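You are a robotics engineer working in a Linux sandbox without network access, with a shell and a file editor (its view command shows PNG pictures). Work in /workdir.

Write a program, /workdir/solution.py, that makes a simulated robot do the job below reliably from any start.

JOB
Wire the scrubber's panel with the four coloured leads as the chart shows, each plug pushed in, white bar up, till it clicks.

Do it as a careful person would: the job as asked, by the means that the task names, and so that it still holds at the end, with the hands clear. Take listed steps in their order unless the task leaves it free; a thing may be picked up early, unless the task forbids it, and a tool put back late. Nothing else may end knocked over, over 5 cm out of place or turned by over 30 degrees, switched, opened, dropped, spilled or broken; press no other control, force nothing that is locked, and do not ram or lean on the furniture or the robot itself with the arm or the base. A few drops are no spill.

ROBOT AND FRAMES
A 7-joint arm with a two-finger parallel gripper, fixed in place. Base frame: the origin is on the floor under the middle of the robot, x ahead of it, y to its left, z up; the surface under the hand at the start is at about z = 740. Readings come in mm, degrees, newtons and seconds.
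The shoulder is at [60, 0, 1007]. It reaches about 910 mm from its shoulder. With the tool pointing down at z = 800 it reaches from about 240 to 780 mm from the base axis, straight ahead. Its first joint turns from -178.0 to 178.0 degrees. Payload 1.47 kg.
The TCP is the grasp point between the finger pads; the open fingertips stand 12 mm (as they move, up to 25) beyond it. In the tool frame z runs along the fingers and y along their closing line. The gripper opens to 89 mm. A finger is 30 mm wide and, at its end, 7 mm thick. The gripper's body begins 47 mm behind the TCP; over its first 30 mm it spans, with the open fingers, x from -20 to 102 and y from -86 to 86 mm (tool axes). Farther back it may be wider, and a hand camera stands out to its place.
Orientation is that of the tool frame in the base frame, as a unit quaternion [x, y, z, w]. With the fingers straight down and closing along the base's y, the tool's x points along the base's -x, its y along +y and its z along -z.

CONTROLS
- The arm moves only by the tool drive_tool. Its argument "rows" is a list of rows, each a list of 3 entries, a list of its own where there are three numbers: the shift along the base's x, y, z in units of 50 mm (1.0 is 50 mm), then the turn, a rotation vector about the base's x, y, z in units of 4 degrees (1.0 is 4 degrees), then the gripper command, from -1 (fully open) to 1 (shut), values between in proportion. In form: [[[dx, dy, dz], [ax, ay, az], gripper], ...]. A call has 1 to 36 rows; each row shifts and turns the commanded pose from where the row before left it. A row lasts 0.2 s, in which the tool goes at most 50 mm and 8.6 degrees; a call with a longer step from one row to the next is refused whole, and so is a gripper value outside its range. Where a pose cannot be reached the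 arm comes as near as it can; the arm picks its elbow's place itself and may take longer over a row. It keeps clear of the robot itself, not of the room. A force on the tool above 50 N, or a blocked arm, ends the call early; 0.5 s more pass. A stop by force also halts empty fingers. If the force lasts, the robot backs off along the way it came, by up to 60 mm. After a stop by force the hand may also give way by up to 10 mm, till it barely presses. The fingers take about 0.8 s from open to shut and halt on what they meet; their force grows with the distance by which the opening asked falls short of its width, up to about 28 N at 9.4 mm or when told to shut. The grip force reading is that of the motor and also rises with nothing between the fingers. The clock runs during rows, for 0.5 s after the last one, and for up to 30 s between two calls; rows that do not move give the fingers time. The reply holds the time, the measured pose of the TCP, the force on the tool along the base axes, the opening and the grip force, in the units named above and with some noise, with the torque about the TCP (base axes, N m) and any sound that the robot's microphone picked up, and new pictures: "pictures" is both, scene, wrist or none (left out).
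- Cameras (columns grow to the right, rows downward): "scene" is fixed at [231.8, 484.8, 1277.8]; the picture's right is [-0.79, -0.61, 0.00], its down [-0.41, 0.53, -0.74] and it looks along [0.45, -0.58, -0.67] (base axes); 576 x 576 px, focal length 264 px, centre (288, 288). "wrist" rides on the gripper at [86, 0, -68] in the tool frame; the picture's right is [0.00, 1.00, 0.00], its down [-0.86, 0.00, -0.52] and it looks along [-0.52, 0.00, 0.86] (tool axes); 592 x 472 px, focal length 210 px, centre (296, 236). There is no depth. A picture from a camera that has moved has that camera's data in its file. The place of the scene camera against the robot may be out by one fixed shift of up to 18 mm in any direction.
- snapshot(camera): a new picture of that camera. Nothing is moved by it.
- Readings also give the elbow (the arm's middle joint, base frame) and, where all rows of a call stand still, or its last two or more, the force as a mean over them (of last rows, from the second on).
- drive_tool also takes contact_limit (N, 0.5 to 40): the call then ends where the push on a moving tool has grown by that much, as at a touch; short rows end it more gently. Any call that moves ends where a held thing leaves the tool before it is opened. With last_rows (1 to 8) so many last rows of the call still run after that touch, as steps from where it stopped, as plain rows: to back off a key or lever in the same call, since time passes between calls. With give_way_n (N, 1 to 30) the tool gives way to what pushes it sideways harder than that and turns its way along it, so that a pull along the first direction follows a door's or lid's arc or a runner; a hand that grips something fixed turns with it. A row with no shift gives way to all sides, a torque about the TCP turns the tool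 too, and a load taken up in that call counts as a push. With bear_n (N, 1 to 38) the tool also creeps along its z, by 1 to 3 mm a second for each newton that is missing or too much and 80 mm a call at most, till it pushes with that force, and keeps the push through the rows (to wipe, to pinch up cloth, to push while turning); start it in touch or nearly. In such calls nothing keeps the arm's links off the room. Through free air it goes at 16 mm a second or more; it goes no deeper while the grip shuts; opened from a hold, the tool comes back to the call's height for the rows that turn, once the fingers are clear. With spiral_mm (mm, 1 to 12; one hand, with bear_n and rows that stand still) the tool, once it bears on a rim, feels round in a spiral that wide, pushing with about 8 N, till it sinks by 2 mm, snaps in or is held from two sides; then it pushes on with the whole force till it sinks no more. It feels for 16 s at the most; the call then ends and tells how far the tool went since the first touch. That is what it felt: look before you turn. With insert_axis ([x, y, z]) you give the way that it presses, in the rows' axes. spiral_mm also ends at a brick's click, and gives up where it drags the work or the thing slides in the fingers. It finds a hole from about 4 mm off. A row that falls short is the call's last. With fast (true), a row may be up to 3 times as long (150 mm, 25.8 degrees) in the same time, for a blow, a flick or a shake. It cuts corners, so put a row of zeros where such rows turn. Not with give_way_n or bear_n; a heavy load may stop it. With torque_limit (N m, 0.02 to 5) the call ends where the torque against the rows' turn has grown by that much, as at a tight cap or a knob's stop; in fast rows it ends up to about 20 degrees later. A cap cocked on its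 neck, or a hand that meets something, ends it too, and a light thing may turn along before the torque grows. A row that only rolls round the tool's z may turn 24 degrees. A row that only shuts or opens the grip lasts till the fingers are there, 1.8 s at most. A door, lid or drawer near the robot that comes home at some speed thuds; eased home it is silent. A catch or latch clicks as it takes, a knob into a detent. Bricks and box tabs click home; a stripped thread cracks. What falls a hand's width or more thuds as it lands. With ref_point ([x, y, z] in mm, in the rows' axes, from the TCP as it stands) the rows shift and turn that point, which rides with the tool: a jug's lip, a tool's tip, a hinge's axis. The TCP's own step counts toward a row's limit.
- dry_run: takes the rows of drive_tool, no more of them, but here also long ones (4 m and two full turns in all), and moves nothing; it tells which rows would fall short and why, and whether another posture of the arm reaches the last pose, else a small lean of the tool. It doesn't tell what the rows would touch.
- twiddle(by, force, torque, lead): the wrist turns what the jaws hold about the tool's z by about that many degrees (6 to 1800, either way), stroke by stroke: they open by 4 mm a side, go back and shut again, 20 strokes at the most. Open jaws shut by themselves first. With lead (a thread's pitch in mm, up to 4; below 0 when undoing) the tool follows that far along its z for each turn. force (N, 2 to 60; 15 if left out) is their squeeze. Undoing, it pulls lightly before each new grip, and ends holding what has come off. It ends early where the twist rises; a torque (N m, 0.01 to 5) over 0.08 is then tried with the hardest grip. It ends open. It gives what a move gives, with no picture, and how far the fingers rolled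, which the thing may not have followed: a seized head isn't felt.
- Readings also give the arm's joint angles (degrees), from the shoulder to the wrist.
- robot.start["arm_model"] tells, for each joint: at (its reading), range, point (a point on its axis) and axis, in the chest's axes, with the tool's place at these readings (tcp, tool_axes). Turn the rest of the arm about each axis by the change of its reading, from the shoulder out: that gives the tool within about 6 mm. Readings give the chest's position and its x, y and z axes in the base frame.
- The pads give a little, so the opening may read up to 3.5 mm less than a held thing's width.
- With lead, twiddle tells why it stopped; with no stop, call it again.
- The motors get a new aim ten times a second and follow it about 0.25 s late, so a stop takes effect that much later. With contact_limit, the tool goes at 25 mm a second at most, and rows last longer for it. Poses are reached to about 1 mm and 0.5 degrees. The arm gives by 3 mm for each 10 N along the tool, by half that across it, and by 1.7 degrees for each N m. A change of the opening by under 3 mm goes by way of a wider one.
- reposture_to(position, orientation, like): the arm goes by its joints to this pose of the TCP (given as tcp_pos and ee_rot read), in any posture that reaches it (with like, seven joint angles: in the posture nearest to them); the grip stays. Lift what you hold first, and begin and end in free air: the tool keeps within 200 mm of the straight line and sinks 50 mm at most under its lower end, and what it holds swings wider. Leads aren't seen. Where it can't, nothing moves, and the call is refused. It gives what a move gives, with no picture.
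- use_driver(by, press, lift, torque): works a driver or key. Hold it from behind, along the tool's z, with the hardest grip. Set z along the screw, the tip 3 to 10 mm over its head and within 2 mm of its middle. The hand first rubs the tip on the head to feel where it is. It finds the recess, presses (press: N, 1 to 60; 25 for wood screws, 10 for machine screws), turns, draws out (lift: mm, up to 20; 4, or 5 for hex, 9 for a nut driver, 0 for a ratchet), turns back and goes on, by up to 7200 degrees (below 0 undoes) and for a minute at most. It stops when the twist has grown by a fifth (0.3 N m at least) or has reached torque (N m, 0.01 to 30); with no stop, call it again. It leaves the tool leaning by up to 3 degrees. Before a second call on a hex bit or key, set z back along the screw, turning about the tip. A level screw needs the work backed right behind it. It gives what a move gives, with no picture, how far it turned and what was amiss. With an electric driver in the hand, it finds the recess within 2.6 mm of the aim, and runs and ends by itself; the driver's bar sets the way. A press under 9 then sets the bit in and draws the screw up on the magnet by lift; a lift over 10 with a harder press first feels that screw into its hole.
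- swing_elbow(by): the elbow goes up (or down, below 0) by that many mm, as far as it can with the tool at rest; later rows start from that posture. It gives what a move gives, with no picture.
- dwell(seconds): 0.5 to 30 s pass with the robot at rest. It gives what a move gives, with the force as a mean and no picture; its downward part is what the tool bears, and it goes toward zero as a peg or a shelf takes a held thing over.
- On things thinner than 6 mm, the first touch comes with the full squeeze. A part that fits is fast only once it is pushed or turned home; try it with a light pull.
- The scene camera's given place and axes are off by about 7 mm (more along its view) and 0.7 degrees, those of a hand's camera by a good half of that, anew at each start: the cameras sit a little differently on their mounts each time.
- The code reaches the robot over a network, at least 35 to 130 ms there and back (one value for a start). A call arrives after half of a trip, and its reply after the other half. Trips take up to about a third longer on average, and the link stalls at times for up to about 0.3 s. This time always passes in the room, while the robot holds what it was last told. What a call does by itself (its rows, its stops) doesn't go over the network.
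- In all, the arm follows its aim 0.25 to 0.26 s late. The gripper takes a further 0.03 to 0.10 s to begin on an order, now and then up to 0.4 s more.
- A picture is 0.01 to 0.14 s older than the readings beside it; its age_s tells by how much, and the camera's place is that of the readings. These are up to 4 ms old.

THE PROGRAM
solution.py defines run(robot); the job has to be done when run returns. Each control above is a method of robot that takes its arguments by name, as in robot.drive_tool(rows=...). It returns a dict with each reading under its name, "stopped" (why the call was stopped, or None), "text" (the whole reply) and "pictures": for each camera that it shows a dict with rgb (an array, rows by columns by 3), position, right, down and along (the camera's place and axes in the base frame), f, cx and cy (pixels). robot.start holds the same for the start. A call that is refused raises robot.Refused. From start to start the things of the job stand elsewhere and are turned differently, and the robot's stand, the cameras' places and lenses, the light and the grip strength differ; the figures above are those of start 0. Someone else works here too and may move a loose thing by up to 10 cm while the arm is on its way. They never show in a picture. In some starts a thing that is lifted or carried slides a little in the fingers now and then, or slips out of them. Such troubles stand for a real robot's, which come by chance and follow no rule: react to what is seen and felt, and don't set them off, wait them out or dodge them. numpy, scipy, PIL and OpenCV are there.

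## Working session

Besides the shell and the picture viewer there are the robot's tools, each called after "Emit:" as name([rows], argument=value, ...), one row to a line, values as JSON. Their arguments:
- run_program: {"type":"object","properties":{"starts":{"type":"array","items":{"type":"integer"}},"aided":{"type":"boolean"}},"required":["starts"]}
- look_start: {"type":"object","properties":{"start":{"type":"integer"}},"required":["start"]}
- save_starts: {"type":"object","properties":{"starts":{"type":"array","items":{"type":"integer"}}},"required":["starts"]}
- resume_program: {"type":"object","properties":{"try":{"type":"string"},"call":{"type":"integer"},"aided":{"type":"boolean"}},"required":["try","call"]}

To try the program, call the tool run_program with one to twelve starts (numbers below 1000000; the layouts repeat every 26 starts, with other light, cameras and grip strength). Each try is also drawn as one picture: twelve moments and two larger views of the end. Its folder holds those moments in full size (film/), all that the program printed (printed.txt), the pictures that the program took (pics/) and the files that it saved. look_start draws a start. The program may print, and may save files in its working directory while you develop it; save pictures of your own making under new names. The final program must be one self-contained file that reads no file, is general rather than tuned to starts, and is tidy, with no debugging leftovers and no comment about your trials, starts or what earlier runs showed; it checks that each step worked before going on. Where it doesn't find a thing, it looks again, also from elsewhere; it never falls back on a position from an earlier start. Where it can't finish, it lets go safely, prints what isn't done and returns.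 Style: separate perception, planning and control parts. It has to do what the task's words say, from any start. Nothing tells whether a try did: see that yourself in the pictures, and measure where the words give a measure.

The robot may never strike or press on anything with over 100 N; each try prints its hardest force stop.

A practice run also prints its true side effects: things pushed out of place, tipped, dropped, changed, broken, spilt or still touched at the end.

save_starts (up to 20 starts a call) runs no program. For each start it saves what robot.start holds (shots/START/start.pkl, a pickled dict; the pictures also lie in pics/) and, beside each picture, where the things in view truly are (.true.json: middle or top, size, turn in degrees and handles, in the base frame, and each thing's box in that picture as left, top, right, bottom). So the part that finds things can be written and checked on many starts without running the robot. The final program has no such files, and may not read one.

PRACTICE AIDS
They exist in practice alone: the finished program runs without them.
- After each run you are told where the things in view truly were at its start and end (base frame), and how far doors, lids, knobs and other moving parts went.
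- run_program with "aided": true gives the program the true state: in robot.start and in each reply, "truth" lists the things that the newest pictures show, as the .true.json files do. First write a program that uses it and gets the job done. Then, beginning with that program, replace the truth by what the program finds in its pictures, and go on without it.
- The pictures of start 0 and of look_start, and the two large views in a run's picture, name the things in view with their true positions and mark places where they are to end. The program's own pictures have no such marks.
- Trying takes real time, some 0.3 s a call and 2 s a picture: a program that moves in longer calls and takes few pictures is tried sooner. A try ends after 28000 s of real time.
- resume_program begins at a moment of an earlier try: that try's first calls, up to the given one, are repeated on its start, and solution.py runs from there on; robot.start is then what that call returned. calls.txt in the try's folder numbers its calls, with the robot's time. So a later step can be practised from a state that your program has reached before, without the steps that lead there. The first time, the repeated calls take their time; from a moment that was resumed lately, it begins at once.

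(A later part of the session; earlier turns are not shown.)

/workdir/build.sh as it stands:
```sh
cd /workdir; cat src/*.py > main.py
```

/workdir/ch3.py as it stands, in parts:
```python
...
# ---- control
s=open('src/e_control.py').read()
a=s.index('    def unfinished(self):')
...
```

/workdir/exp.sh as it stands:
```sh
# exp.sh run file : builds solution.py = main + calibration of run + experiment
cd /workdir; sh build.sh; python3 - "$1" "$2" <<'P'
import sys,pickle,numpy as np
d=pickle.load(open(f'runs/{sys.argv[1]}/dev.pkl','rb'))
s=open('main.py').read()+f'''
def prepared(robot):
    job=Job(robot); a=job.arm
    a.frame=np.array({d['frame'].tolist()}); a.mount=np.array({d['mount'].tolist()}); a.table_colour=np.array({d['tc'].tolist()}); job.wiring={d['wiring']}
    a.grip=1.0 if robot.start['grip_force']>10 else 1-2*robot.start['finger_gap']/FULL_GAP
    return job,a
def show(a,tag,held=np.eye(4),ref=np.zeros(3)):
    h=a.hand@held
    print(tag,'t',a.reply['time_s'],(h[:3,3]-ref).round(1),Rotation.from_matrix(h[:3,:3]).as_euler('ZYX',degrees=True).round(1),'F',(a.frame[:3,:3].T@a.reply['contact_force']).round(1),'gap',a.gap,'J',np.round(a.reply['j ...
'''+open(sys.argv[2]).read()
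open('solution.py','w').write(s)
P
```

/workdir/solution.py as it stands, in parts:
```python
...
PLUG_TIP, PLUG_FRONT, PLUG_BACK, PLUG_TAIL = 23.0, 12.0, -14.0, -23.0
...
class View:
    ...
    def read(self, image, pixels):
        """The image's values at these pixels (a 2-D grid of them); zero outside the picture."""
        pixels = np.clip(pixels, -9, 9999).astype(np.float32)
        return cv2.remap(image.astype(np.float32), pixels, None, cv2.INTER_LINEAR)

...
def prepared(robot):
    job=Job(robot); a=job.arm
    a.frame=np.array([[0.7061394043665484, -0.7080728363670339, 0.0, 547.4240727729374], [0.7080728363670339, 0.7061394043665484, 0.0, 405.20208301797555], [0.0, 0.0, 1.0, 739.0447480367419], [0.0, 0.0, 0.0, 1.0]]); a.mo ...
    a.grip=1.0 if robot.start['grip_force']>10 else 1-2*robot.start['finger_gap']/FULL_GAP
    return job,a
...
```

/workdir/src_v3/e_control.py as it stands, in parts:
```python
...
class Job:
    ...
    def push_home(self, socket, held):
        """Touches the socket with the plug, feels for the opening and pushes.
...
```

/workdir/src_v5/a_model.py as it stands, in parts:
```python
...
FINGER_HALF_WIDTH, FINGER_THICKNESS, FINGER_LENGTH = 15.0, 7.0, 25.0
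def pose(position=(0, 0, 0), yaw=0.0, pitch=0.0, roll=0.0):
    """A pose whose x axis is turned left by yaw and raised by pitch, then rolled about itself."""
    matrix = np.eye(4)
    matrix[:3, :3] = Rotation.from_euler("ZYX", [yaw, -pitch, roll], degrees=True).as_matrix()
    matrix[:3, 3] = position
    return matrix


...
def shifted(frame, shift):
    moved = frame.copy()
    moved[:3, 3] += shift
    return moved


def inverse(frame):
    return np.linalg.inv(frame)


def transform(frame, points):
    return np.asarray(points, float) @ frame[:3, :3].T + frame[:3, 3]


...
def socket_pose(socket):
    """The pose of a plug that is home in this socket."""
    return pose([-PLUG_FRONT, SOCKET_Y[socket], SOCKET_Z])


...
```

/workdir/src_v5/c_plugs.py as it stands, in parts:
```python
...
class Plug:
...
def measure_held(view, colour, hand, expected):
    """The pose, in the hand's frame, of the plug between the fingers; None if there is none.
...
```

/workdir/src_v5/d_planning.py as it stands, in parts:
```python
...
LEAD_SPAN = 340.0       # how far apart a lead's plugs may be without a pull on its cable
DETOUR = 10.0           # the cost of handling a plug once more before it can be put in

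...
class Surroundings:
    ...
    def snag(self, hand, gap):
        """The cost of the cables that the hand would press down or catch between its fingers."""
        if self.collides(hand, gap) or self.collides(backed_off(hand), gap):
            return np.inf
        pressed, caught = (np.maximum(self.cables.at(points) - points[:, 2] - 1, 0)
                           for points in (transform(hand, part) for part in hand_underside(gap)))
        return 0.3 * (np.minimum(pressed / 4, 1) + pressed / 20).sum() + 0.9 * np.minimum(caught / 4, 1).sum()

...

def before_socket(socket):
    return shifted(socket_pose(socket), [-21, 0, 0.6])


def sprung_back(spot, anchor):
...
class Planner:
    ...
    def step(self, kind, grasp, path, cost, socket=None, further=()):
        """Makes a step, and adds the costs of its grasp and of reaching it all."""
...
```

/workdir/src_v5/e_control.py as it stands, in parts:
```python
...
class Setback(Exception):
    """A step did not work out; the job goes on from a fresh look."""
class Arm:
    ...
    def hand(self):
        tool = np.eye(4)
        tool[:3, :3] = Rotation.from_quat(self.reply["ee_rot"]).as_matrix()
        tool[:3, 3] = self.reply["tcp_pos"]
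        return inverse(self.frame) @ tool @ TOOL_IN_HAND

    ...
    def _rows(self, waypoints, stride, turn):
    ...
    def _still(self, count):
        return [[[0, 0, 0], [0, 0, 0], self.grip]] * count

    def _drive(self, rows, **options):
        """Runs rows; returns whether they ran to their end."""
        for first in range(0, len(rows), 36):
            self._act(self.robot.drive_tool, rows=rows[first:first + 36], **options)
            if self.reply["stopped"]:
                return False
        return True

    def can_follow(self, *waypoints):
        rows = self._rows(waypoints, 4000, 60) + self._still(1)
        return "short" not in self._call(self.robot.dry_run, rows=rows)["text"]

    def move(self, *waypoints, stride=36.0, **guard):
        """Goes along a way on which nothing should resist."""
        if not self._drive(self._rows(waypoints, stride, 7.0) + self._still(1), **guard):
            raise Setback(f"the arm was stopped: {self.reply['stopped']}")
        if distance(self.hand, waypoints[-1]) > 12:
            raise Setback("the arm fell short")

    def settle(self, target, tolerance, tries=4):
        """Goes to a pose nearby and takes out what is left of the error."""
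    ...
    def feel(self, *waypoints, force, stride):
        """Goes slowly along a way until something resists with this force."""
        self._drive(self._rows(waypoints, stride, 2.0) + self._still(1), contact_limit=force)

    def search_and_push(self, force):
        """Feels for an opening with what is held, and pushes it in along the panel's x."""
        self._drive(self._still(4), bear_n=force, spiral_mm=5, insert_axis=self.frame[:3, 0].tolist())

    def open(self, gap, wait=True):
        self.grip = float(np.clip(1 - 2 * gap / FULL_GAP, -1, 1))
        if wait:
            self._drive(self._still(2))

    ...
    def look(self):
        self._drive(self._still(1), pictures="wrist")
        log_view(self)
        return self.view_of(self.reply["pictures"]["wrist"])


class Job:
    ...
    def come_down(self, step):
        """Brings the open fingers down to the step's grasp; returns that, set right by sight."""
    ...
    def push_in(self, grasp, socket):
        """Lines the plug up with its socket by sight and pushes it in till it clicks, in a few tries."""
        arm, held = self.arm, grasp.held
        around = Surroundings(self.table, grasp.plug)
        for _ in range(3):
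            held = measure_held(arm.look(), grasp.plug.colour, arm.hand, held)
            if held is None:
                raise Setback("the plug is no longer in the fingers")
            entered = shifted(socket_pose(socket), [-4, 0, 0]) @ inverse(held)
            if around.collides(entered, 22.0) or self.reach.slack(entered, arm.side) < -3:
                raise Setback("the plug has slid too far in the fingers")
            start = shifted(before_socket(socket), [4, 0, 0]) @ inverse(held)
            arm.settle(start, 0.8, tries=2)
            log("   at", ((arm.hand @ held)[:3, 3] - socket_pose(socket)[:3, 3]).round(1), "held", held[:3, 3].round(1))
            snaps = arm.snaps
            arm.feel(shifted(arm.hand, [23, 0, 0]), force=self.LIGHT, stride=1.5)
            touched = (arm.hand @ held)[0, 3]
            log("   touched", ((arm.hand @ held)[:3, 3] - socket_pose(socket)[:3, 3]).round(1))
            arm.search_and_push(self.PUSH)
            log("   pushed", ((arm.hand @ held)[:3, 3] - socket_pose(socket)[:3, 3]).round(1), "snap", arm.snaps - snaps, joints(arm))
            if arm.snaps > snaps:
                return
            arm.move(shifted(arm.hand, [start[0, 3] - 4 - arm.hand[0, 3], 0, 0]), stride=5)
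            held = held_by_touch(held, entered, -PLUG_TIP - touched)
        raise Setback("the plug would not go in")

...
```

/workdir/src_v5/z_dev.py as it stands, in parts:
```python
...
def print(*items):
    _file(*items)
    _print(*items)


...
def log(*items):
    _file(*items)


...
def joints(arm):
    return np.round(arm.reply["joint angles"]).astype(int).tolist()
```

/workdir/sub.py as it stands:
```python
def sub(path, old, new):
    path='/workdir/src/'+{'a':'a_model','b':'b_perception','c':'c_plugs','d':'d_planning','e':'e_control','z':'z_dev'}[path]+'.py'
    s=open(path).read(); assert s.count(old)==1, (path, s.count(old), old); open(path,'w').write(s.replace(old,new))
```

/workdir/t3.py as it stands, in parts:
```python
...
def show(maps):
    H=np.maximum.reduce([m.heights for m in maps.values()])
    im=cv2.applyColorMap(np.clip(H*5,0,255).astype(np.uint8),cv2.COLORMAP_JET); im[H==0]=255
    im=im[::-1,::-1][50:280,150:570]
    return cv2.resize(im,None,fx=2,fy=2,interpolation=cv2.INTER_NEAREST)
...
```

```bash
cd /workdir && python3 - <<'E'
from sub import sub
sub('e','''        return replace(grasp, plug=replace(old, pose=new), hand=change @ grasp.hand)''','''        return replace(grasp, plug=replace(old, pose=change @ old.pose), hand=change @ grasp.hand)''')
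sub('d','''        shallow = transform(inverse(hand), plug.place)[2] < -FINGER_LENGTH - 2
        cost = room_cost + front_cost + 0.4 * (tip - 1.5) + 0.1 * lean + 0.3 * askew + 6 * shallow + around.snag(hand, gap)''',
'''        shallow = max(0, -transform(inverse(hand), plug.place)[2] - FINGER_LENGTH + 2.5)
        cost = room_cost + front_cost + 0.4 * (tip - 1.5) + 0.1 * lean + 0.3 * askew + 1.5 * shallow + around.snag(hand, gap)''')
sub('e','''pose([380, 0, 0])
        self._drive''','''pose([460, 0, 0])
        self._drive''')
sub('e','like=[bearing, -5, 0, 115, 0, 70, 145 * side]','like=[bearing, 10, 0, 103, 0, 67, 145 * side]')
sub('e','''        arm, grasp = self.arm, self.come_down(step)
        arm.open(0)
''','''        arm, grasp = self.arm, self.come_down(step)
        if not arm.can_follow(*step.path, *step.further):
            raise Setback("the arm could not go on from the grasp")
        arm.open(0)
''')
sub('e','''            snaps = arm.snaps
            arm.feel(shifted(arm.hand, [23, 0, 0]), force=self.LIGHT, stride=1.5)
            touched = (arm.hand @ held)[0, 3]
            log("   touched", ((arm.hand @ held)[:3, 3] - socket_pose(socket)[:3, 3]).round(1))
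            arm.search_and_push(self.PUSH)
            log("   pushed", ((arm.hand @ held)[:3, 3] - socket_pose(socket)[:3, 3]).round(1), "snap", arm.snaps - snaps, joints(arm))
            if arm.snaps > snaps:
                return
''','''            snaps = arm.snaps
            arm.feel(shifted(arm.hand, [23, 0, 0]), force=self.LIGHT, stride=1.5)
            touched = (arm.hand @ held)[0, 3]
            log("   touched", ((arm.hand @ held)[:3, 3] - socket_pose(socket)[:3, 3]).round(1))
            arm.search_and_push(self.PUSH)
            log("   pushed", ((arm.hand @ held)[:3, 3] - socket_pose(socket)[:3, 3]).round(1), "snap", arm.snaps - snaps, joints(arm))
            if arm.snaps == snaps:
                self.push_square(held, socket)
            if arm.snaps > snaps:
                return
''')
sub('e','''    def push_in(self, grasp, socket):''','''    def push_square(self, held, socket):
        """If the plug has jammed askew on its way in, brings it onto the socket's axis and pushes again."""
        arm = self.arm
        missing = (socket_pose(socket) - arm.hand @ held)[:3, 3]
        if missing[0] < 8:
            arm.feel(shifted(arm.hand, missing * [0, 1, 1]), force=self.GUARD, stride=0.8)
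            log("   squared", ((arm.hand @ held)[:3, 3] - socket_pose(socket)[:3, 3]).round(1))
            arm.feel(shifted(arm.hand, [missing[0] + 5, 0, 0]), force=self.PUSH, stride=0.8)
            log("   pushed again", ((arm.hand @ held)[:3, 3] - socket_pose(socket)[:3, 3]).round(1), "snaps", arm.snaps)

    def push_in(self, grasp, socket):''')
E
sed -n 28,52p runs/020_start51/calls.txt | paste - - - -; grep -n -E "^STEP|   at |   gap" runs/020_start50/log.txt | cut -c1-150 | tail -22; awk '$2>760 && $2<800' runs/020_start50/calls.txt | paste - - - -
```

```text
28 45.6 s dry_run	29 47.5 s drive_tool	30 48.3 s drive_tool	31 48.4 s dry_run
32 50.3 s drive_tool	33 51.0 s drive_tool	34 51.2 s dry_run	35 52.9 s drive_tool
36 53.7 s drive_tool	37 53.8 s dry_run	38 55.5 s drive_tool	39 56.3 s drive_tool
40 76.1 s dry_run	41 79.4 s drive_tool	42 80.2 s drive_tool	43 81.6 s drive_tool
44 85.2 s drive_tool	45 86.1 s drive_tool	46 87.5 s drive_tool	47 105.5 s drive_tool
48 106.3 s drive_tool	49 108.0 s drive_tool	50 109.8 s drive_tool	51 115.8 s drive_tool
52 117.0 s drive_tool			
150:   at [-16.3  -0.8   1. ] held [  6.    1.5 -18.2]
168:STEP insert yellow body -> 6 side 1 gap 36.0 cost 0.0/1.3 hand [ -63. -122.   33.] [-35.  18.   7.] to [ -37. -190.   61.] t 429.4
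171:   gap 22.1 27.7 held [  3.7   0.  -20.7] [8, 56, -57, 91, 50, 82, 152]
173:   at [-17.3  -0.5   0. ] held [  4.4   1.9 -20. ]
189:STEP insert blue body -> 1 side 1 gap 36.0 cost 0.0/1.6 hand [-184.  232.   26.] [76.  0.  0.] to [-38. 190.  58.] t 482.5
192:   gap 21.8 27.8 held [  5.3   0.  -19.5] [102, 17, -81, 154, 37, 29, 92]
194:   at [-17.3   0.6   0.4] held [  2.7   2.  -22.1]
209:STEP insert red body -> 0 side 1 gap 36.0 cost 0.0/4.0 hand [-27. 135.  26.] [-1.  0.  0.] to [-38. 290.  59.] t 534.6
212:   gap 22.0 28.1 held [  5.    0.  -17.9] [55, 42, -60, 121, 51, 48, 145]
214:   at [-16.8   0.    1. ] held [  5.    2.  -17.9]
228:STEP drag red cable -> None side 1 gap 22.0 cost 4.0/22.8 hand [-99. 103.  25.] [-20.   0.   0.] to [-119.   62.   26.] t 591.0
230:   gap 4.0 28.7 held [ 75.    0.  -17.6] [65, 37, -69, 136, 55, 44, 155]
240:STEP drag red cable -> None side -1 gap 22.0 cost 3.0/23.1 hand [-108.   74.   25.] [-48.   0.   0.] to [-135.  110.   26.] t 622.5
243:   gap 3.9 28.1 held [ 52.5   0.  -16.6] [2, 12, -11, 141, 5, 27, -146]
252:STEP drag red body -> None side -1 gap 36.0 cost 0.2/12.8 hand [-102.   75.   27.] [-50.   0.   0.] to [-110.  119.   28.] t 665.3
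255:   gap 21.9 28.4 held [  5.    0.  -17.8] [101, -34, -113, 136, -51, 41, -105]
264:STEP insert red body -> 3 side -1 gap 36.0 cost 0.0/0.0 hand [-106.  118.   29.] [-46.   8.   0.] to [-38.  25.  59.] t 699.9
267:   gap 21.7 27.5 held [  5.2   0.  -17.6] [105, -37, -113, 134, -42, 46, -109]
279:STEP insert red body -> 3 side -1 gap 36.0 cost 0.0/0.0 hand [-81. 108.  27.] [-18.   0.   0.] to [-40.  25.  57.] t 749.2
282:   gap 21.8 28.0 held [  4.5   0.  -17.2] [106, -40, -112, 132, -56, 46, -128]
284:   at [-17.2   0.2   1.4] held [  4.4   1.8 -17.3]
290:   at [-17.9   0.2   1.2] held [  4.    1.9 -16.9]
368 760.2 s drive_tool	369 763.8 s drive_tool	370 765.3 s drive_tool	371 774.2 s drive_tool
372 775.1 s drive_tool	373 776.5 s drive_tool	374 777.5 s drive_tool	375 779.5 s drive_tool
376 784.9 s drive_tool	377 786.5 s drive_tool	378 787.4 s drive_tool	379 788.9 s drive_tool
380 790.0 s drive_tool	381 792.2 s drive_tool	382 797.4 s drive_tool	383 798.7 s drive_tool
```

```bash
cd /workdir && cat > x6.py <<'E'
def run(robot):
    job,a=prepared(robot); socket=0; home=socket_pose(socket)
    held=pose([4.4,-0.9,-17.9])
    for pitch,roll,yaw in ((-7,0,0),(7,0,0),(-12,0,0),(12,0,0),(0,8,0),(0,0,7),(0,0,0)):
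        held=measure_held(a.look(),'red',a.hand,held)
        print('== pitch',pitch,roll,yaw,'held',held[:3,3].round(1),round(Plug('',held,0).pitch,1))
        start=shifted(before_socket(socket),[4,0,0])@pose(yaw=yaw,pitch=pitch,roll=roll)@inverse(held)
        a.settle(start,0.8,tries=3)
        snaps=a.snaps
        a.feel(shifted(a.hand,[23,0,0]),force=4,stride=1.5); show(a,'touched',held,home[:3,3])
        a.search_and_push(20); show(a,'pushed %d'%(a.snaps-snaps),held,home[:3,3])
        if a.snaps==snaps:
            job.push_square(held,socket); show(a,'square %d'%(a.snaps-snaps),held,home[:3,3])
        a.move(shifted(a.hand,[start[0,3]-4-a.hand[0,3],0,0]),stride=5)
        a.settle(shifted(before_socket(socket),[0,0,0])@inverse(held),1,tries=1)
E
sh exp.sh 020_start51 x6.py
```

```text
(no output)
```

Emit:
resume_program(try="020_start51", call=48)

```text
start 51: the program ran to its end; ended at 250 s after 53 calls; force stops 0; side effects: wp red a is still touched; picture: runs/022_start51/film.png
truly, at the start (base frame, mm): red lead middle [452.0, 287.0, 743.0]; red plug middle [522.0, 390.0, 748.0], turned -124.0 degrees; red plug middle [578.0, 302.0, 748.0], turned -136.0 degrees; blue lead middle [334.0, 407.0, 743.0]; blue plug middle [388.0, 521.0, 748.0], turned -140.0 degrees; blue plug middle [456.0, 442.0, 748.0], turned -135.0 degrees; yellow lead middle [472.0, 56.0, 742.0]; yellow plug middle [562.0, 139.0, 749.0], turned -162.0 degrees; yellow plug middle [599.0, 49.0, 748.0], turned -169.0 degrees; green lead middle [481.0, 179.0, 745.0]; green plug middle [498.0, 310.0, 749.0], turned -120.0 degrees; green plug middle [594.0, 236.0, 748.0], turned -115.0 degrees
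truly, at the end (base frame, mm): red lead middle [326.0, 415.0, 753.0]; red plug middle [320.0, 589.0, 780.0], turned 50.0 degrees; red plug middle [483.0, 306.0, 748.0], turned 7.0 degrees; blue lead middle [334.0, 407.0, 743.0]; blue plug middle [388.0, 521.0, 748.0], turned -140.0 degrees; blue plug middle [456.0, 442.0, 748.0], turned -129.0 degrees; yellow lead middle [470.0, 61.0, 742.0]; green lead middle [462.0, 191.0, 744.0]; green plug middle [407.0, 346.0, 748.0], turned -92.0 degrees; green plug middle [594.0, 236.0, 748.0], turned -133.0 degrees; wiring chart middle [761.0, 602.0, 910.0], turned -45.0 degrees
== pitch -7 0 0 held [  4.4  -0.5 -17.9] 0.0
touched t 111.7 [-10.9  -0.1   1.2] [ 0.2  7.1 -0. ] F [-2.   0.7 -0.3] gap 21.9 J [40, 62, 46, 64, -38, 76, -143]
pushed 0 t 117.2 [-6.6  0.2  4.5] [-0.5 10.1 -0.2] F [-0.2 -0.1  1.1] gap 21.9 J [44, 65, 45, 54, -36, 82, -145]
square 0 t 121.6 [-6.5  0.2  4.6] [-0.5 10.3 -0.5] F [-1.6 -0.9  2.1] gap 21.9 J [44, 66, 45, 54, -36, 83, -145]
== pitch 7 0 0 held [  4.5  -0.6 -17.8] 0.0
touched t 128.9 [-10.7   0.6   0.5] [ 0.1 -7.2 -0.4] F [-1.2 -0.1  0.8] gap 21.9 J [34, 51, 45, 87, -46, 54, -132]
pushed 1 t 135.9 [-1.7 -0.3 -0.9] [ 0.3 -4.1 -0.3] F [-0.3 -0.1 -0.4] gap 21.9 J [36, 54, 45, 80, -44, 59, -136]
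== pitch -12 0 0 held [  4.3  -0.6 -18. ] 0.0
touched t 143.9 [-10.9   0.4   0.5] [-0.2 11.9 -0.2] F [-0.6 -0.4  0. ] gap 21.9 J [45, 66, 44, 52, -35, 84, -146]
pushed 0 t 161.1 [-7.5  0.3  6.5] [-0.6 15.4 -0.2] F [-13.6   0.3  -2.9] gap 21.9 J [52, 73, 42, 33, -33, 95, -151]
square 0 t 165.7 [-7.4  0.2  6.6] [-0.4 16.  -0.1] F [-19.   -4.2   5. ] gap 21.9 J [57, 76, 33, 24, -26, 98, -154]
== pitch 12 0 0 held [  4.2  -0.8 -18.1] 0.0
touched t 173.7 [-10.8   0.    0.6] [  0.1 -12.1   0.1] F [-1.  -0.8 -1.3] gap 21.9 J [26, 55, 55, 92, -62, 54, -123]
pushed 1 t 187.5 [-2.2 -1.2 -2. ] [ 1.5 -5.  -0.3] F [0.2 0.9 0. ] gap 21.9 J [30, 59, 55, 81, -55, 63, -133]
== pitch 0 8 0 held [  4.3  -1.1 -18. ] 0.0
touched t 194.5 [-11.5   0.6  -0.2] [0.1 0.2 7.8] F [ 0.3 -0.4  0.3] gap 21.9 J [25, 62, 59, 81, -48, 63, -137]
pushed 0 t 208.0 [-3.4 -1.1  3.4] [2.1 9.1 3.6] F [-0.8  1.4 -0.3] gap 21.9 J [38, 68, 55, 58, -43, 81, -145]
square 0 t 212.3 [-3.2 -1.1  3.1] [1.9 9.1 3.1] F [-1.3 -0.2 -0.7] gap 21.9 J [38, 68, 55, 58, -43, 81, -145]
== pitch 0 0 7 held [  4.3  -0.6 -18. ] 0.0
touched t 219.4 [-10.7  -1.4  -0.4] [ 6.9 -0.2  0.2] F [-0.  -0.1  0.3] gap 21.9 J [31, 60, 55, 77, -50, 68, -141]
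pushed 0 t 225.6 [-4.3 -3.3  0.5] [7.3 1.6 0.1] F [ 1.4  1.1 -1.3] gap 21.9 J [33, 62, 54, 72, -48, 71, -144]
square 1 t 230.5 [-2.2 -2.6  0.5] [ 7.   2.3 -0.2] F [-15.   -4.5   5.6] gap 21.9 J [35, 62, 53, 70, -48, 72, -145]
== pitch 0 0 0 held [  4.4  -0.8 -17.9] 0.0
touched t 237.2 [-10.6   0.1  -0. ] [-0.4 -0.   0.1] F [ 0.2 -2.3 -0.6] gap 21.9 J [33, 59, 53, 77, -48, 67, -135]
pushed 1 t 246.9 [-1.1 -0.8  0.9] [1.2 3.3 0.2] F [-0.  -1.6 -0.7] gap 21.9 J [36, 63, 52, 68, -45, 73, -140]
```

```bash
cd /workdir && python3 - <<'E'
from sub import sub
s=open('src/e_control.py').read()
a=s.index('    def push_square'); b=s.index('    def push_in(')
s=s[:a]+'''    def push_square(self, held, socket):
        """If the plug has jammed askew on its way in, turns it about its nose onto the axis and pushes again."""
        arm = self.arm
        plug = arm.hand @ held
        x, y, z = (socket_pose(socket) - plug)[:3, 3]
        if x < 8.5:
            nose = pose(plug[:3, 3] + [PLUG_TIP, y, z])
            yaw, pitch = np.clip(np.degrees(np.arctan2([-y, -z], PLUG_TIP)), -12, 12)
            arm.feel(nose @ pose(yaw=yaw, pitch=pitch) @ inverse(nose) @ arm.hand, force=self.GUARD, stride=0.8)
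            log("   squared", ((arm.hand @ held)[:3, 3] - socket_pose(socket)[:3, 3]).round(1), round(yaw), round(pitch))
            arm.feel(shifted(arm.hand, [x + 5, 0, 0]), force=self.PUSH, stride=0.8)
            log("   pushed again", ((arm.hand @ held)[:3, 3] - socket_pose(socket)[:3, 3]).round(1), "snaps", arm.snaps)

'''+s[b:]
open('src/e_control.py','w').write(s)
E
sed -i 's/in ((-7,0,0),.*:$/in ((-7,0,0),(-12,0,0),(0,8,0),(4,8,0),(4,-8,0),(4,0,-7),(4,0,0),(16,0,0)):/' x6.py; sh exp.sh 020_start51 x6.py; grep -n "for pitch" solution.py
```

```text
1931:    for pitch,roll,yaw in ((-7,0,0),(-12,0,0),(0,8,0),(4,8,0),(4,-8,0),(4,0,-7),(4,0,0),(16,0,0)):
```

Emit:
resume_program(try="020_start51", call=48)

```text
start 51: the program crashed; ended at 155 s after 16 calls; force stops 0; side effects: wp red a is still touched; picture: runs/023_start51/film.png
truly, at the start (base frame, mm): red lead middle [452.0, 287.0, 743.0]; red plug middle [522.0, 390.0, 748.0], turned -124.0 degrees; red plug middle [578.0, 302.0, 748.0], turned -136.0 degrees; blue lead middle [334.0, 407.0, 743.0]; blue plug middle [388.0, 521.0, 748.0], turned -140.0 degrees; blue plug middle [456.0, 442.0, 748.0], turned -135.0 degrees; yellow lead middle [472.0, 56.0, 742.0]; yellow plug middle [562.0, 139.0, 749.0], turned -162.0 degrees; yellow plug middle [599.0, 49.0, 748.0], turned -169.0 degrees; green lead middle [481.0, 179.0, 745.0]; green plug middle [498.0, 310.0, 749.0], turned -120.0 degrees; green plug middle [594.0, 236.0, 748.0], turned -115.0 degrees
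truly, at the end (base frame, mm): red lead middle [336.0, 421.0, 756.0]; red plug middle [331.0, 600.0, 781.0], turned -147.0 degrees; red plug middle [489.0, 306.0, 748.0], turned 19.0 degrees; blue lead middle [334.0, 407.0, 743.0]; blue plug middle [388.0, 521.0, 748.0], turned -140.0 degrees; blue plug middle [456.0, 442.0, 748.0], turned -136.0 degrees; yellow lead middle [470.0, 62.0, 742.0]; green lead middle [461.0, 193.0, 743.0]; green plug middle [408.0, 348.0, 749.0], turned -180.0 degrees; wiring chart middle [761.0, 602.0, 910.0], turned -45.0 degrees
== pitch -7 0 0 held [  4.3  -0.7 -18. ] 0.0
touched t 111.5 [-11.3  -0.8   1.1] [ 0.   6.8 -0. ] F [-0.7  0.1 -0.9] gap 21.9 J [40, 61, 46, 65, -38, 75, -143]
pushed 0 t 117.0 [-6.6 -0.   4.3] [ 0.   9.6 -0. ] F [-1.8  0.1  0. ] gap 21.9 J [43, 65, 46, 56, -37, 81, -145]
square 1 t 123.1 [-1.5 -0.1  0.2] [-0.  -0.4 -0.3] F [-14.4  -5.5   7.6] gap 21.9 J [37, 57, 46, 74, -42, 65, -138]
== pitch -12 0 0 held [  4.4  -0.7 -17.9] 0.0
touched t 130.2 [-11.3   0.5  -0.5] [ 0.1 12.1 -0.1] F [-1.2 -0.6  1. ] gap 21.9 J [45, 67, 45, 52, -35, 85, -147]
pushed 0 t 147.3 [-7.3 -0.6  6.7] [ 0.7 15.   0.3] F [-9.5 -0.8  0.8] gap 21.9 J [51, 72, 43, 37, -33, 93, -151]
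square 1 t 153.8 [-1.7 -0.2  1.6] [-0.6  3.3  0. ] F [-19.6  -3.2   4. ] gap 21.9 J [40, 59, 44, 68, -38, 70, -142]
Traceback (most recent call last):
  File "solution.py", line 1941, in run
    a.move(shifted(a.hand,[start[0,3]-4-a.hand[0,3],0,0]),stride=5)
    ~~~~~~^^^^^^^^^^^^^^^^^^^^^^^^^^^^^^^^^^^^^^^^^^^^^^^^^^^^^^^^^
  File "solution.py", line 1455, in move
    raise Setback("the arm fell short")
<run_path>.Setback: the arm fell short
```

```bash
cd /workdir && grep -E "==|squared|again" runs/023_start51/log.txt
```

```text
== pitch -7 0 0 held [  4.3  -0.7 -18. ] 0.0
      t 117.0  heard None stop stopped in row 4: it sank and bears again, or is held from two sides; the commanded pose i [-1.3, -1.2, 0.0]
   squared [-6.  -0.3 -0.1] 0 10
   pushed again [-1.5 -0.1  0.2] snaps 1
== pitch -12 0 0 held [  4.4  -0.7 -17.9] 0.0
   squared [-6.7  0.1  1.9] -1 12
   pushed again [-1.7 -0.2  1.6] snaps 2
```

```bash
cd /workdir && tail -22 runs/023_start51/log.txt | cut -c1-200; tail -5 runs/023_start51/calls.txt
```

```text
   in hand: off [ 0.6  0.2 -0.8] pitch -2.4
== pitch -7 0 0 held [  4.3  -0.7 -18. ] 0.0
      t 111.5  heard None stop stopped in row 8: the force on the tool changed by as much as was asked; the commanded pos [-0.6, -0.4, -0.9]
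touched t 111.5 [-11.3  -0.8   1.1] [ 0.   6.8 -0. ] F [-0.7  0.1 -0.9] gap 21.9 J [40, 61, 46, 65, -38, 75, -143]
      t 117.0  heard None stop stopped in row 4: it sank and bears again, or is held from two sides; the commanded pose i [-1.3, -1.2, 0.0]
pushed 0 t 117.0 [-6.6 -0.   4.3] [ 0.   9.6 -0. ] F [-1.8  0.1  0. ] gap 21.9 J [43, 65, 46, 56, -37, 81, -145]
   squared [-6.  -0.3 -0.1] 0 10
      t 123.1  heard snap stop None [-6.3, -14.1, 7.6]
   pushed again [-1.5 -0.1  0.2] snaps 1
square 1 t 123.1 [-1.5 -0.1  0.2] [-0.  -0.4 -0.3] F [-14.4  -5.5   7.6] gap 21.9 J [37, 57, 46, 74, -42, 65, -138]
      t 124.7  heard pop stop None [-1.4, -0.1, 0.9]
   in hand: off [ 1.2 -0.  -0.9] pitch -2.7
== pitch -12 0 0 held [  4.4  -0.7 -17.9] 0.0
      t 130.2  heard None stop stopped in row 7: the force on the tool changed by as much as was asked; the commanded pos [-0.4, -1.3, 1.0]
touched t 130.2 [-11.3   0.5  -0.5] [ 0.1 12.1 -0.1] F [-1.2 -0.6  1. ] gap 21.9 J [45, 67, 45, 52, -35, 85, -147]
pushed 0 t 147.3 [-7.3 -0.6  6.7] [ 0.7 15.   0.3] F [-9.5 -0.8  0.8] gap 21.9 J [51, 72, 43, 37, -33, 93, -151]
   squared [-6.7  0.1  1.9] -1 12
      t 153.8  heard snap stop None [-11.6, -16.1, 4.0]
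   pushed again [-1.7 -0.2  1.6] snaps 2
square 1 t 153.8 [-1.7 -0.2  1.6] [-0.6  3.3  0. ] F [-19.6  -3.2   4. ] gap 21.9 J [40, 59, 44, 68, -38, 70, -142]
60 130.2 s drive_tool
61 147.3 s drive_tool
62 149.8 s drive_tool
63 153.8 s drive_tool
64 155.4 s drive_tool
```

```bash
cd /workdir && python3 - <<'E'
from sub import sub
s=open('src/e_control.py').read()
a=s.index('    def push_square'); b=s.index('    def push_in(')
s=s[:a]+'''    def push_home(self, held, socket):
        """Pushes a plug whose nose touches its socket; returns whether it clicked.

        One that jams askew on its way in is turned about its nose onto the socket's axis and pushed again.
        """
        arm, snaps = self.arm, self.arm.snaps
        for _ in range(2):
            arm.search_and_push(self.PUSH)
            plug = arm.hand @ held
            x, y, z = (socket_pose(socket) - plug)[:3, 3]
            log("   pushed", -np.array([x, y, z]).round(1), "snap", arm.snaps - snaps, joints(arm))
            if arm.snaps > snaps or x > 8.5:
                break
            nose = pose(plug[:3, 3] + [PLUG_TIP, y, z])
            yaw, pitch = np.clip(np.degrees(np.arctan2([-y, -z], PLUG_TIP)) + [0, NOSE_UP / 2], -12, 12)
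            arm.feel(nose @ pose(yaw=yaw, pitch=pitch) @ inverse(nose) @ arm.hand, force=self.GUARD, stride=0.8)
            log("   squared", ((arm.hand @ held)[:3, 3] - socket_pose(socket)[:3, 3]).round(1), round(yaw), round(pitch))
        return arm.snaps > snaps

'''+s[b:]
a=s.index('            snaps = arm.snaps\n            arm.feel(shifted(arm.hand, [23'); b=s.index('            arm.move(shifted(arm.hand, [start[0, 3] - 4')
s=s[:a]+'''            arm.feel(shifted(arm.hand, [23, 0, 0]), force=self.LIGHT, stride=1.5)
            touched = (arm.hand @ held)[0, 3]
            log("   touched", ((arm.hand @ held)[:3, 3] - socket_pose(socket)[:3, 3]).round(1))
            if self.push_home(held, socket):
                return
'''+s[b:]
open('src/e_control.py','w').write(s)
sub('d','''def before_socket(socket):
    return shifted(socket_pose(socket), [-21, 0, 0.6])
''','''def before_socket(socket):
    """The pose from which a plug is pushed in. Its nose points a little up, as the push tips it down."""
    return socket_pose(socket) @ pose([PLUG_TIP - 21, 0, 0.6], pitch=NOSE_UP) @ pose([-PLUG_TIP, 0, 0])
''')
sub('d','''DETOUR = 10.0 ''','''NOSE_UP = 4.0           # how far a plug's nose is raised as it meets the socket
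DETOUR = 10.0 ''')
E
cat > x6.py <<'E'
def run(robot):
    job,a=prepared(robot); socket=0; home=socket_pose(socket)
    held=pose([4.4,-0.9,-17.9])
    for pitch,roll,yaw in ((0,0,0),(-11,0,0),(-7,0,0),(-15,0,0),(0,8,0),(0,-8,0),(0,0,-7),(0,0,0),(6,0,0),(11,0,0)):
        held=measure_held(a.look(),'red',a.hand,held)
        print('== pitch',pitch,roll,yaw,'held',held[:3,3].round(1),round(Plug('',held,0).pitch,1))
        start=shifted(before_socket(socket),[4,0,0])@pose([10,0,0],yaw=yaw,pitch=pitch,roll=roll)@pose([-10,0,0])@inverse(held)
        a.settle(start,0.8,tries=3)
        a.feel(shifted(a.hand,[23,0,0]),force=4,stride=1.5)
        ok=job.push_home(held,socket); show(a,'pushed %d'%ok,held,home[:3,3])
        a._drive(a._rows([shifted(a.hand,[-24,0,0])],5,5)+a._still(1))
        a.settle(before_socket(socket)@inverse(held),1,tries=1)
E
sh exp.sh 020_start51 x6.py
```

```text
(no output)
```

Emit:
resume_program(try="020_start51", call=48)

```text
start 51: the program ran to its end; ended at 360 s after 75 calls; force stops 0; side effects: wp red a is still touched; picture: runs/024_start51/film.png
truly, at the start (base frame, mm): red lead middle [452.0, 287.0, 743.0]; red plug middle [522.0, 390.0, 748.0], turned -124.0 degrees; red plug middle [578.0, 302.0, 748.0], turned -136.0 degrees; blue lead middle [334.0, 407.0, 743.0]; blue plug middle [388.0, 521.0, 748.0], turned -140.0 degrees; blue plug middle [456.0, 442.0, 748.0], turned -135.0 degrees; yellow lead middle [472.0, 56.0, 742.0]; yellow plug middle [562.0, 139.0, 749.0], turned -162.0 degrees; yellow plug middle [599.0, 49.0, 748.0], turned -169.0 degrees; green lead middle [481.0, 179.0, 745.0]; green plug middle [498.0, 310.0, 749.0], turned -120.0 degrees; green plug middle [594.0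, 236.0, 748.0], turned -115.0 degrees
truly, at the end (base frame, mm): red lead middle [318.0, 417.0, 752.0]; red plug middle [319.0, 589.0, 780.0], turned 44.0 degrees; red plug middle [474.0, 309.0, 748.0], turned -15.0 degrees; blue lead middle [334.0, 407.0, 743.0]; blue plug middle [388.0, 521.0, 748.0], turned -139.0 degrees; blue plug middle [456.0, 442.0, 748.0], turned -127.0 degrees; yellow lead middle [470.0, 62.0, 742.0]; green lead middle [460.0, 194.0, 743.0]; green plug middle [594.0, 236.0, 748.0], turned -132.0 degrees; wiring chart middle [761.0, 602.0, 910.0], turned -45.0 degrees
== pitch 0 0 0 held [  4.3  -0.7 -18. ] 0.0
pushed 1 t 121.8 [-1.8 -0.3 -0.2] [ 0.1 -2.  -0.5] F [ 0.4 -0.4  0.4] gap 21.9 J [36, 56, 46, 77, -43, 63, -137]
== pitch -11 0 0 held [  4.4  -0.6 -17.9] 0.0
pushed 1 t 155.4 [-1.5 -0.4  0.9] [ 0.1  1.7 -0.4] F [-1.4  1.4 -0.1] gap 21.9 J [39, 58, 44, 71, -40, 68, -141]
== pitch -7 0 0 held [  4.2  -0.8 -18.1] 0.0
pushed 1 t 168.7 [-2.3 -0.3  2. ] [-0.3  5.  -0.3] F [-1.2  0.9 -1.1] gap 21.9 J [41, 60, 44, 65, -37, 73, -143]
== pitch -15 0 0 held [  4.2  -0.8 -18.2] 0.0
pushed 1 t 207.8 [-2.7 -0.2  0.1] [-0.8  0.7  0. ] F [2.8 0.7 2. ] gap 21.9 J [38, 57, 45, 73, -40, 66, -139]
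== pitch 0 8 0 held [  4.6  -0.8 -17.7] 0.0
pushed 1 t 225.9 [-1.8 -1.2  1.9] [3.4 4.2 3.9] F [-0.8  0.4 -0.6] gap 21.9 J [36, 60, 47, 69, -37, 69, -147]
== pitch 0 -8 0 held [  4.4  -0.7 -17.9] 0.0
pushed 1 t 245.7 [-2.2 -0.5  1.8] [-0.6  5.3 -3.5] F [-1.8  0.1  0.3] gap 21.9 J [44, 62, 42, 61, -38, 76, -142]
== pitch 0 0 -7 held [  4.3  -1.1 -18. ] 0.0
pushed 1 t 272.4 [-2.2  1.8  0.3] [-6.6  2.1 -0.8] F [-1.2 -0.1  1.9] gap 21.9 J [41, 58, 42, 70, -37, 68, -135]
== pitch 0 0 0 held [  4.2  -1.1 -18.1] 0.0
pushed 1 t 298.3 [-1.3 -0.9 -1.5] [ 0.3 -0.9 -0.1] F [-0.3  0.1 -0.6] gap 21.9 J [38, 56, 43, 76, -39, 63, -140]
== pitch 6 0 0 held [  4.3  -0.8 -18. ] 0.0
pushed 1 t 328.0 [-0.8 -0.3 -0.3] [-0.   1.4  0.7] F [-1.3  0.8  0.9] gap 21.9 J [39, 57, 42, 72, -37, 66, -142]
== pitch 11 0 0 held [  4.2  -0.8 -18.1] 0.0
pushed 1 t 357.5 [-1.2  0.1 -1.7] [-2.1 -1.9 -0.5] F [ 0.1 -0.8 -0.6] gap 21.9 J [39, 54, 41, 77, -39, 61, -137]
```

```bash
cd /workdir && grep -E "==|squared|   pushed" runs/024_start51/log.txt | cut -c1-60
```

```text
== pitch 0 0 0 held [  4.3  -0.7 -18. ] 0.0
   pushed [-1.8 -0.3 -0.2] snap 1 [36, 56, 46, 77, -43, 63, 
== pitch -11 0 0 held [  4.4  -0.6 -17.9] 0.0
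   pushed [-6.3  0.1  5.7] snap 0 [47, 68, 44, 46, -35, 88, 
   squared [-6.5 -0.1  0.8] 0 12
   pushed [-1.5 -0.4  0.9] snap 1 [39, 58, 44, 71, -40, 68, 
== pitch -7 0 0 held [  4.2  -0.8 -18.1] 0.0
   pushed [-2.3 -0.3  2. ] snap 1 [41, 60, 44, 65, -37, 73, 
== pitch -15 0 0 held [  4.2  -0.8 -18.2] 0.0
   pushed [-7.3  0.2  6.5] snap 0 [56, 76, 40, 25, -31, 98, 
   squared [-8.4  0.1  1.4] 0 12
   pushed [-2.9 -0.9  4.5] snap 0 [48, 70, 44, 43, -35, 89, 
   squared [-2.7 -0.2  0.1] -2 12
== pitch 0 8 0 held [  4.6  -0.8 -17.7] 0.0
   pushed [-1.8 -1.2  1.9] snap 1 [36, 60, 47, 69, -37, 69, 
== pitch 0 -8 0 held [  4.4  -0.7 -17.9] 0.0
   pushed [-2.2 -0.5  1.8] snap 1 [44, 62, 42, 61, -38, 76, 
== pitch 0 0 -7 held [  4.3  -1.1 -18. ] 0.0
   pushed [-2.2  1.8  0.3] snap 1 [41, 58, 42, 70, -37, 68, 
== pitch 0 0 0 held [  4.2  -1.1 -18.1] 0.0
   pushed [-1.3 -0.9 -1.5] snap 1 [38, 56, 43, 76, -39, 63, 
== pitch 6 0 0 held [  4.3  -0.8 -18. ] 0.0
   pushed [-4.3 -0.8 -3.4] snap 0 [36, 51, 42, 85, -44, 53, 
   squared [-5.5 -0.3 -1.2] -2 -7
   pushed [-0.8 -0.3 -0.3] snap 1 [39, 57, 42, 72, -37, 66, 
== pitch 11 0 0 held [  4.2  -0.8 -18.1] 0.0
   pushed [-6.2 -0.7 -6.6] snap 0 [35, 47, 39, 94, -49, 42, 
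   squared [-7.2 -0.6 -1.9] -2 -12
   pushed [-1.2  0.1 -1.7] snap 1 [39, 54, 41, 77, -39, 61, 
```

```bash
cd /workdir && sed -i 's/^NOSE_UP = 4.0 /NOSE_UP = 3.0 /' src/d_planning.py && sh build.sh && cp main.py solution.py && python3 -c "import solution"
```

```text
(no output)
```

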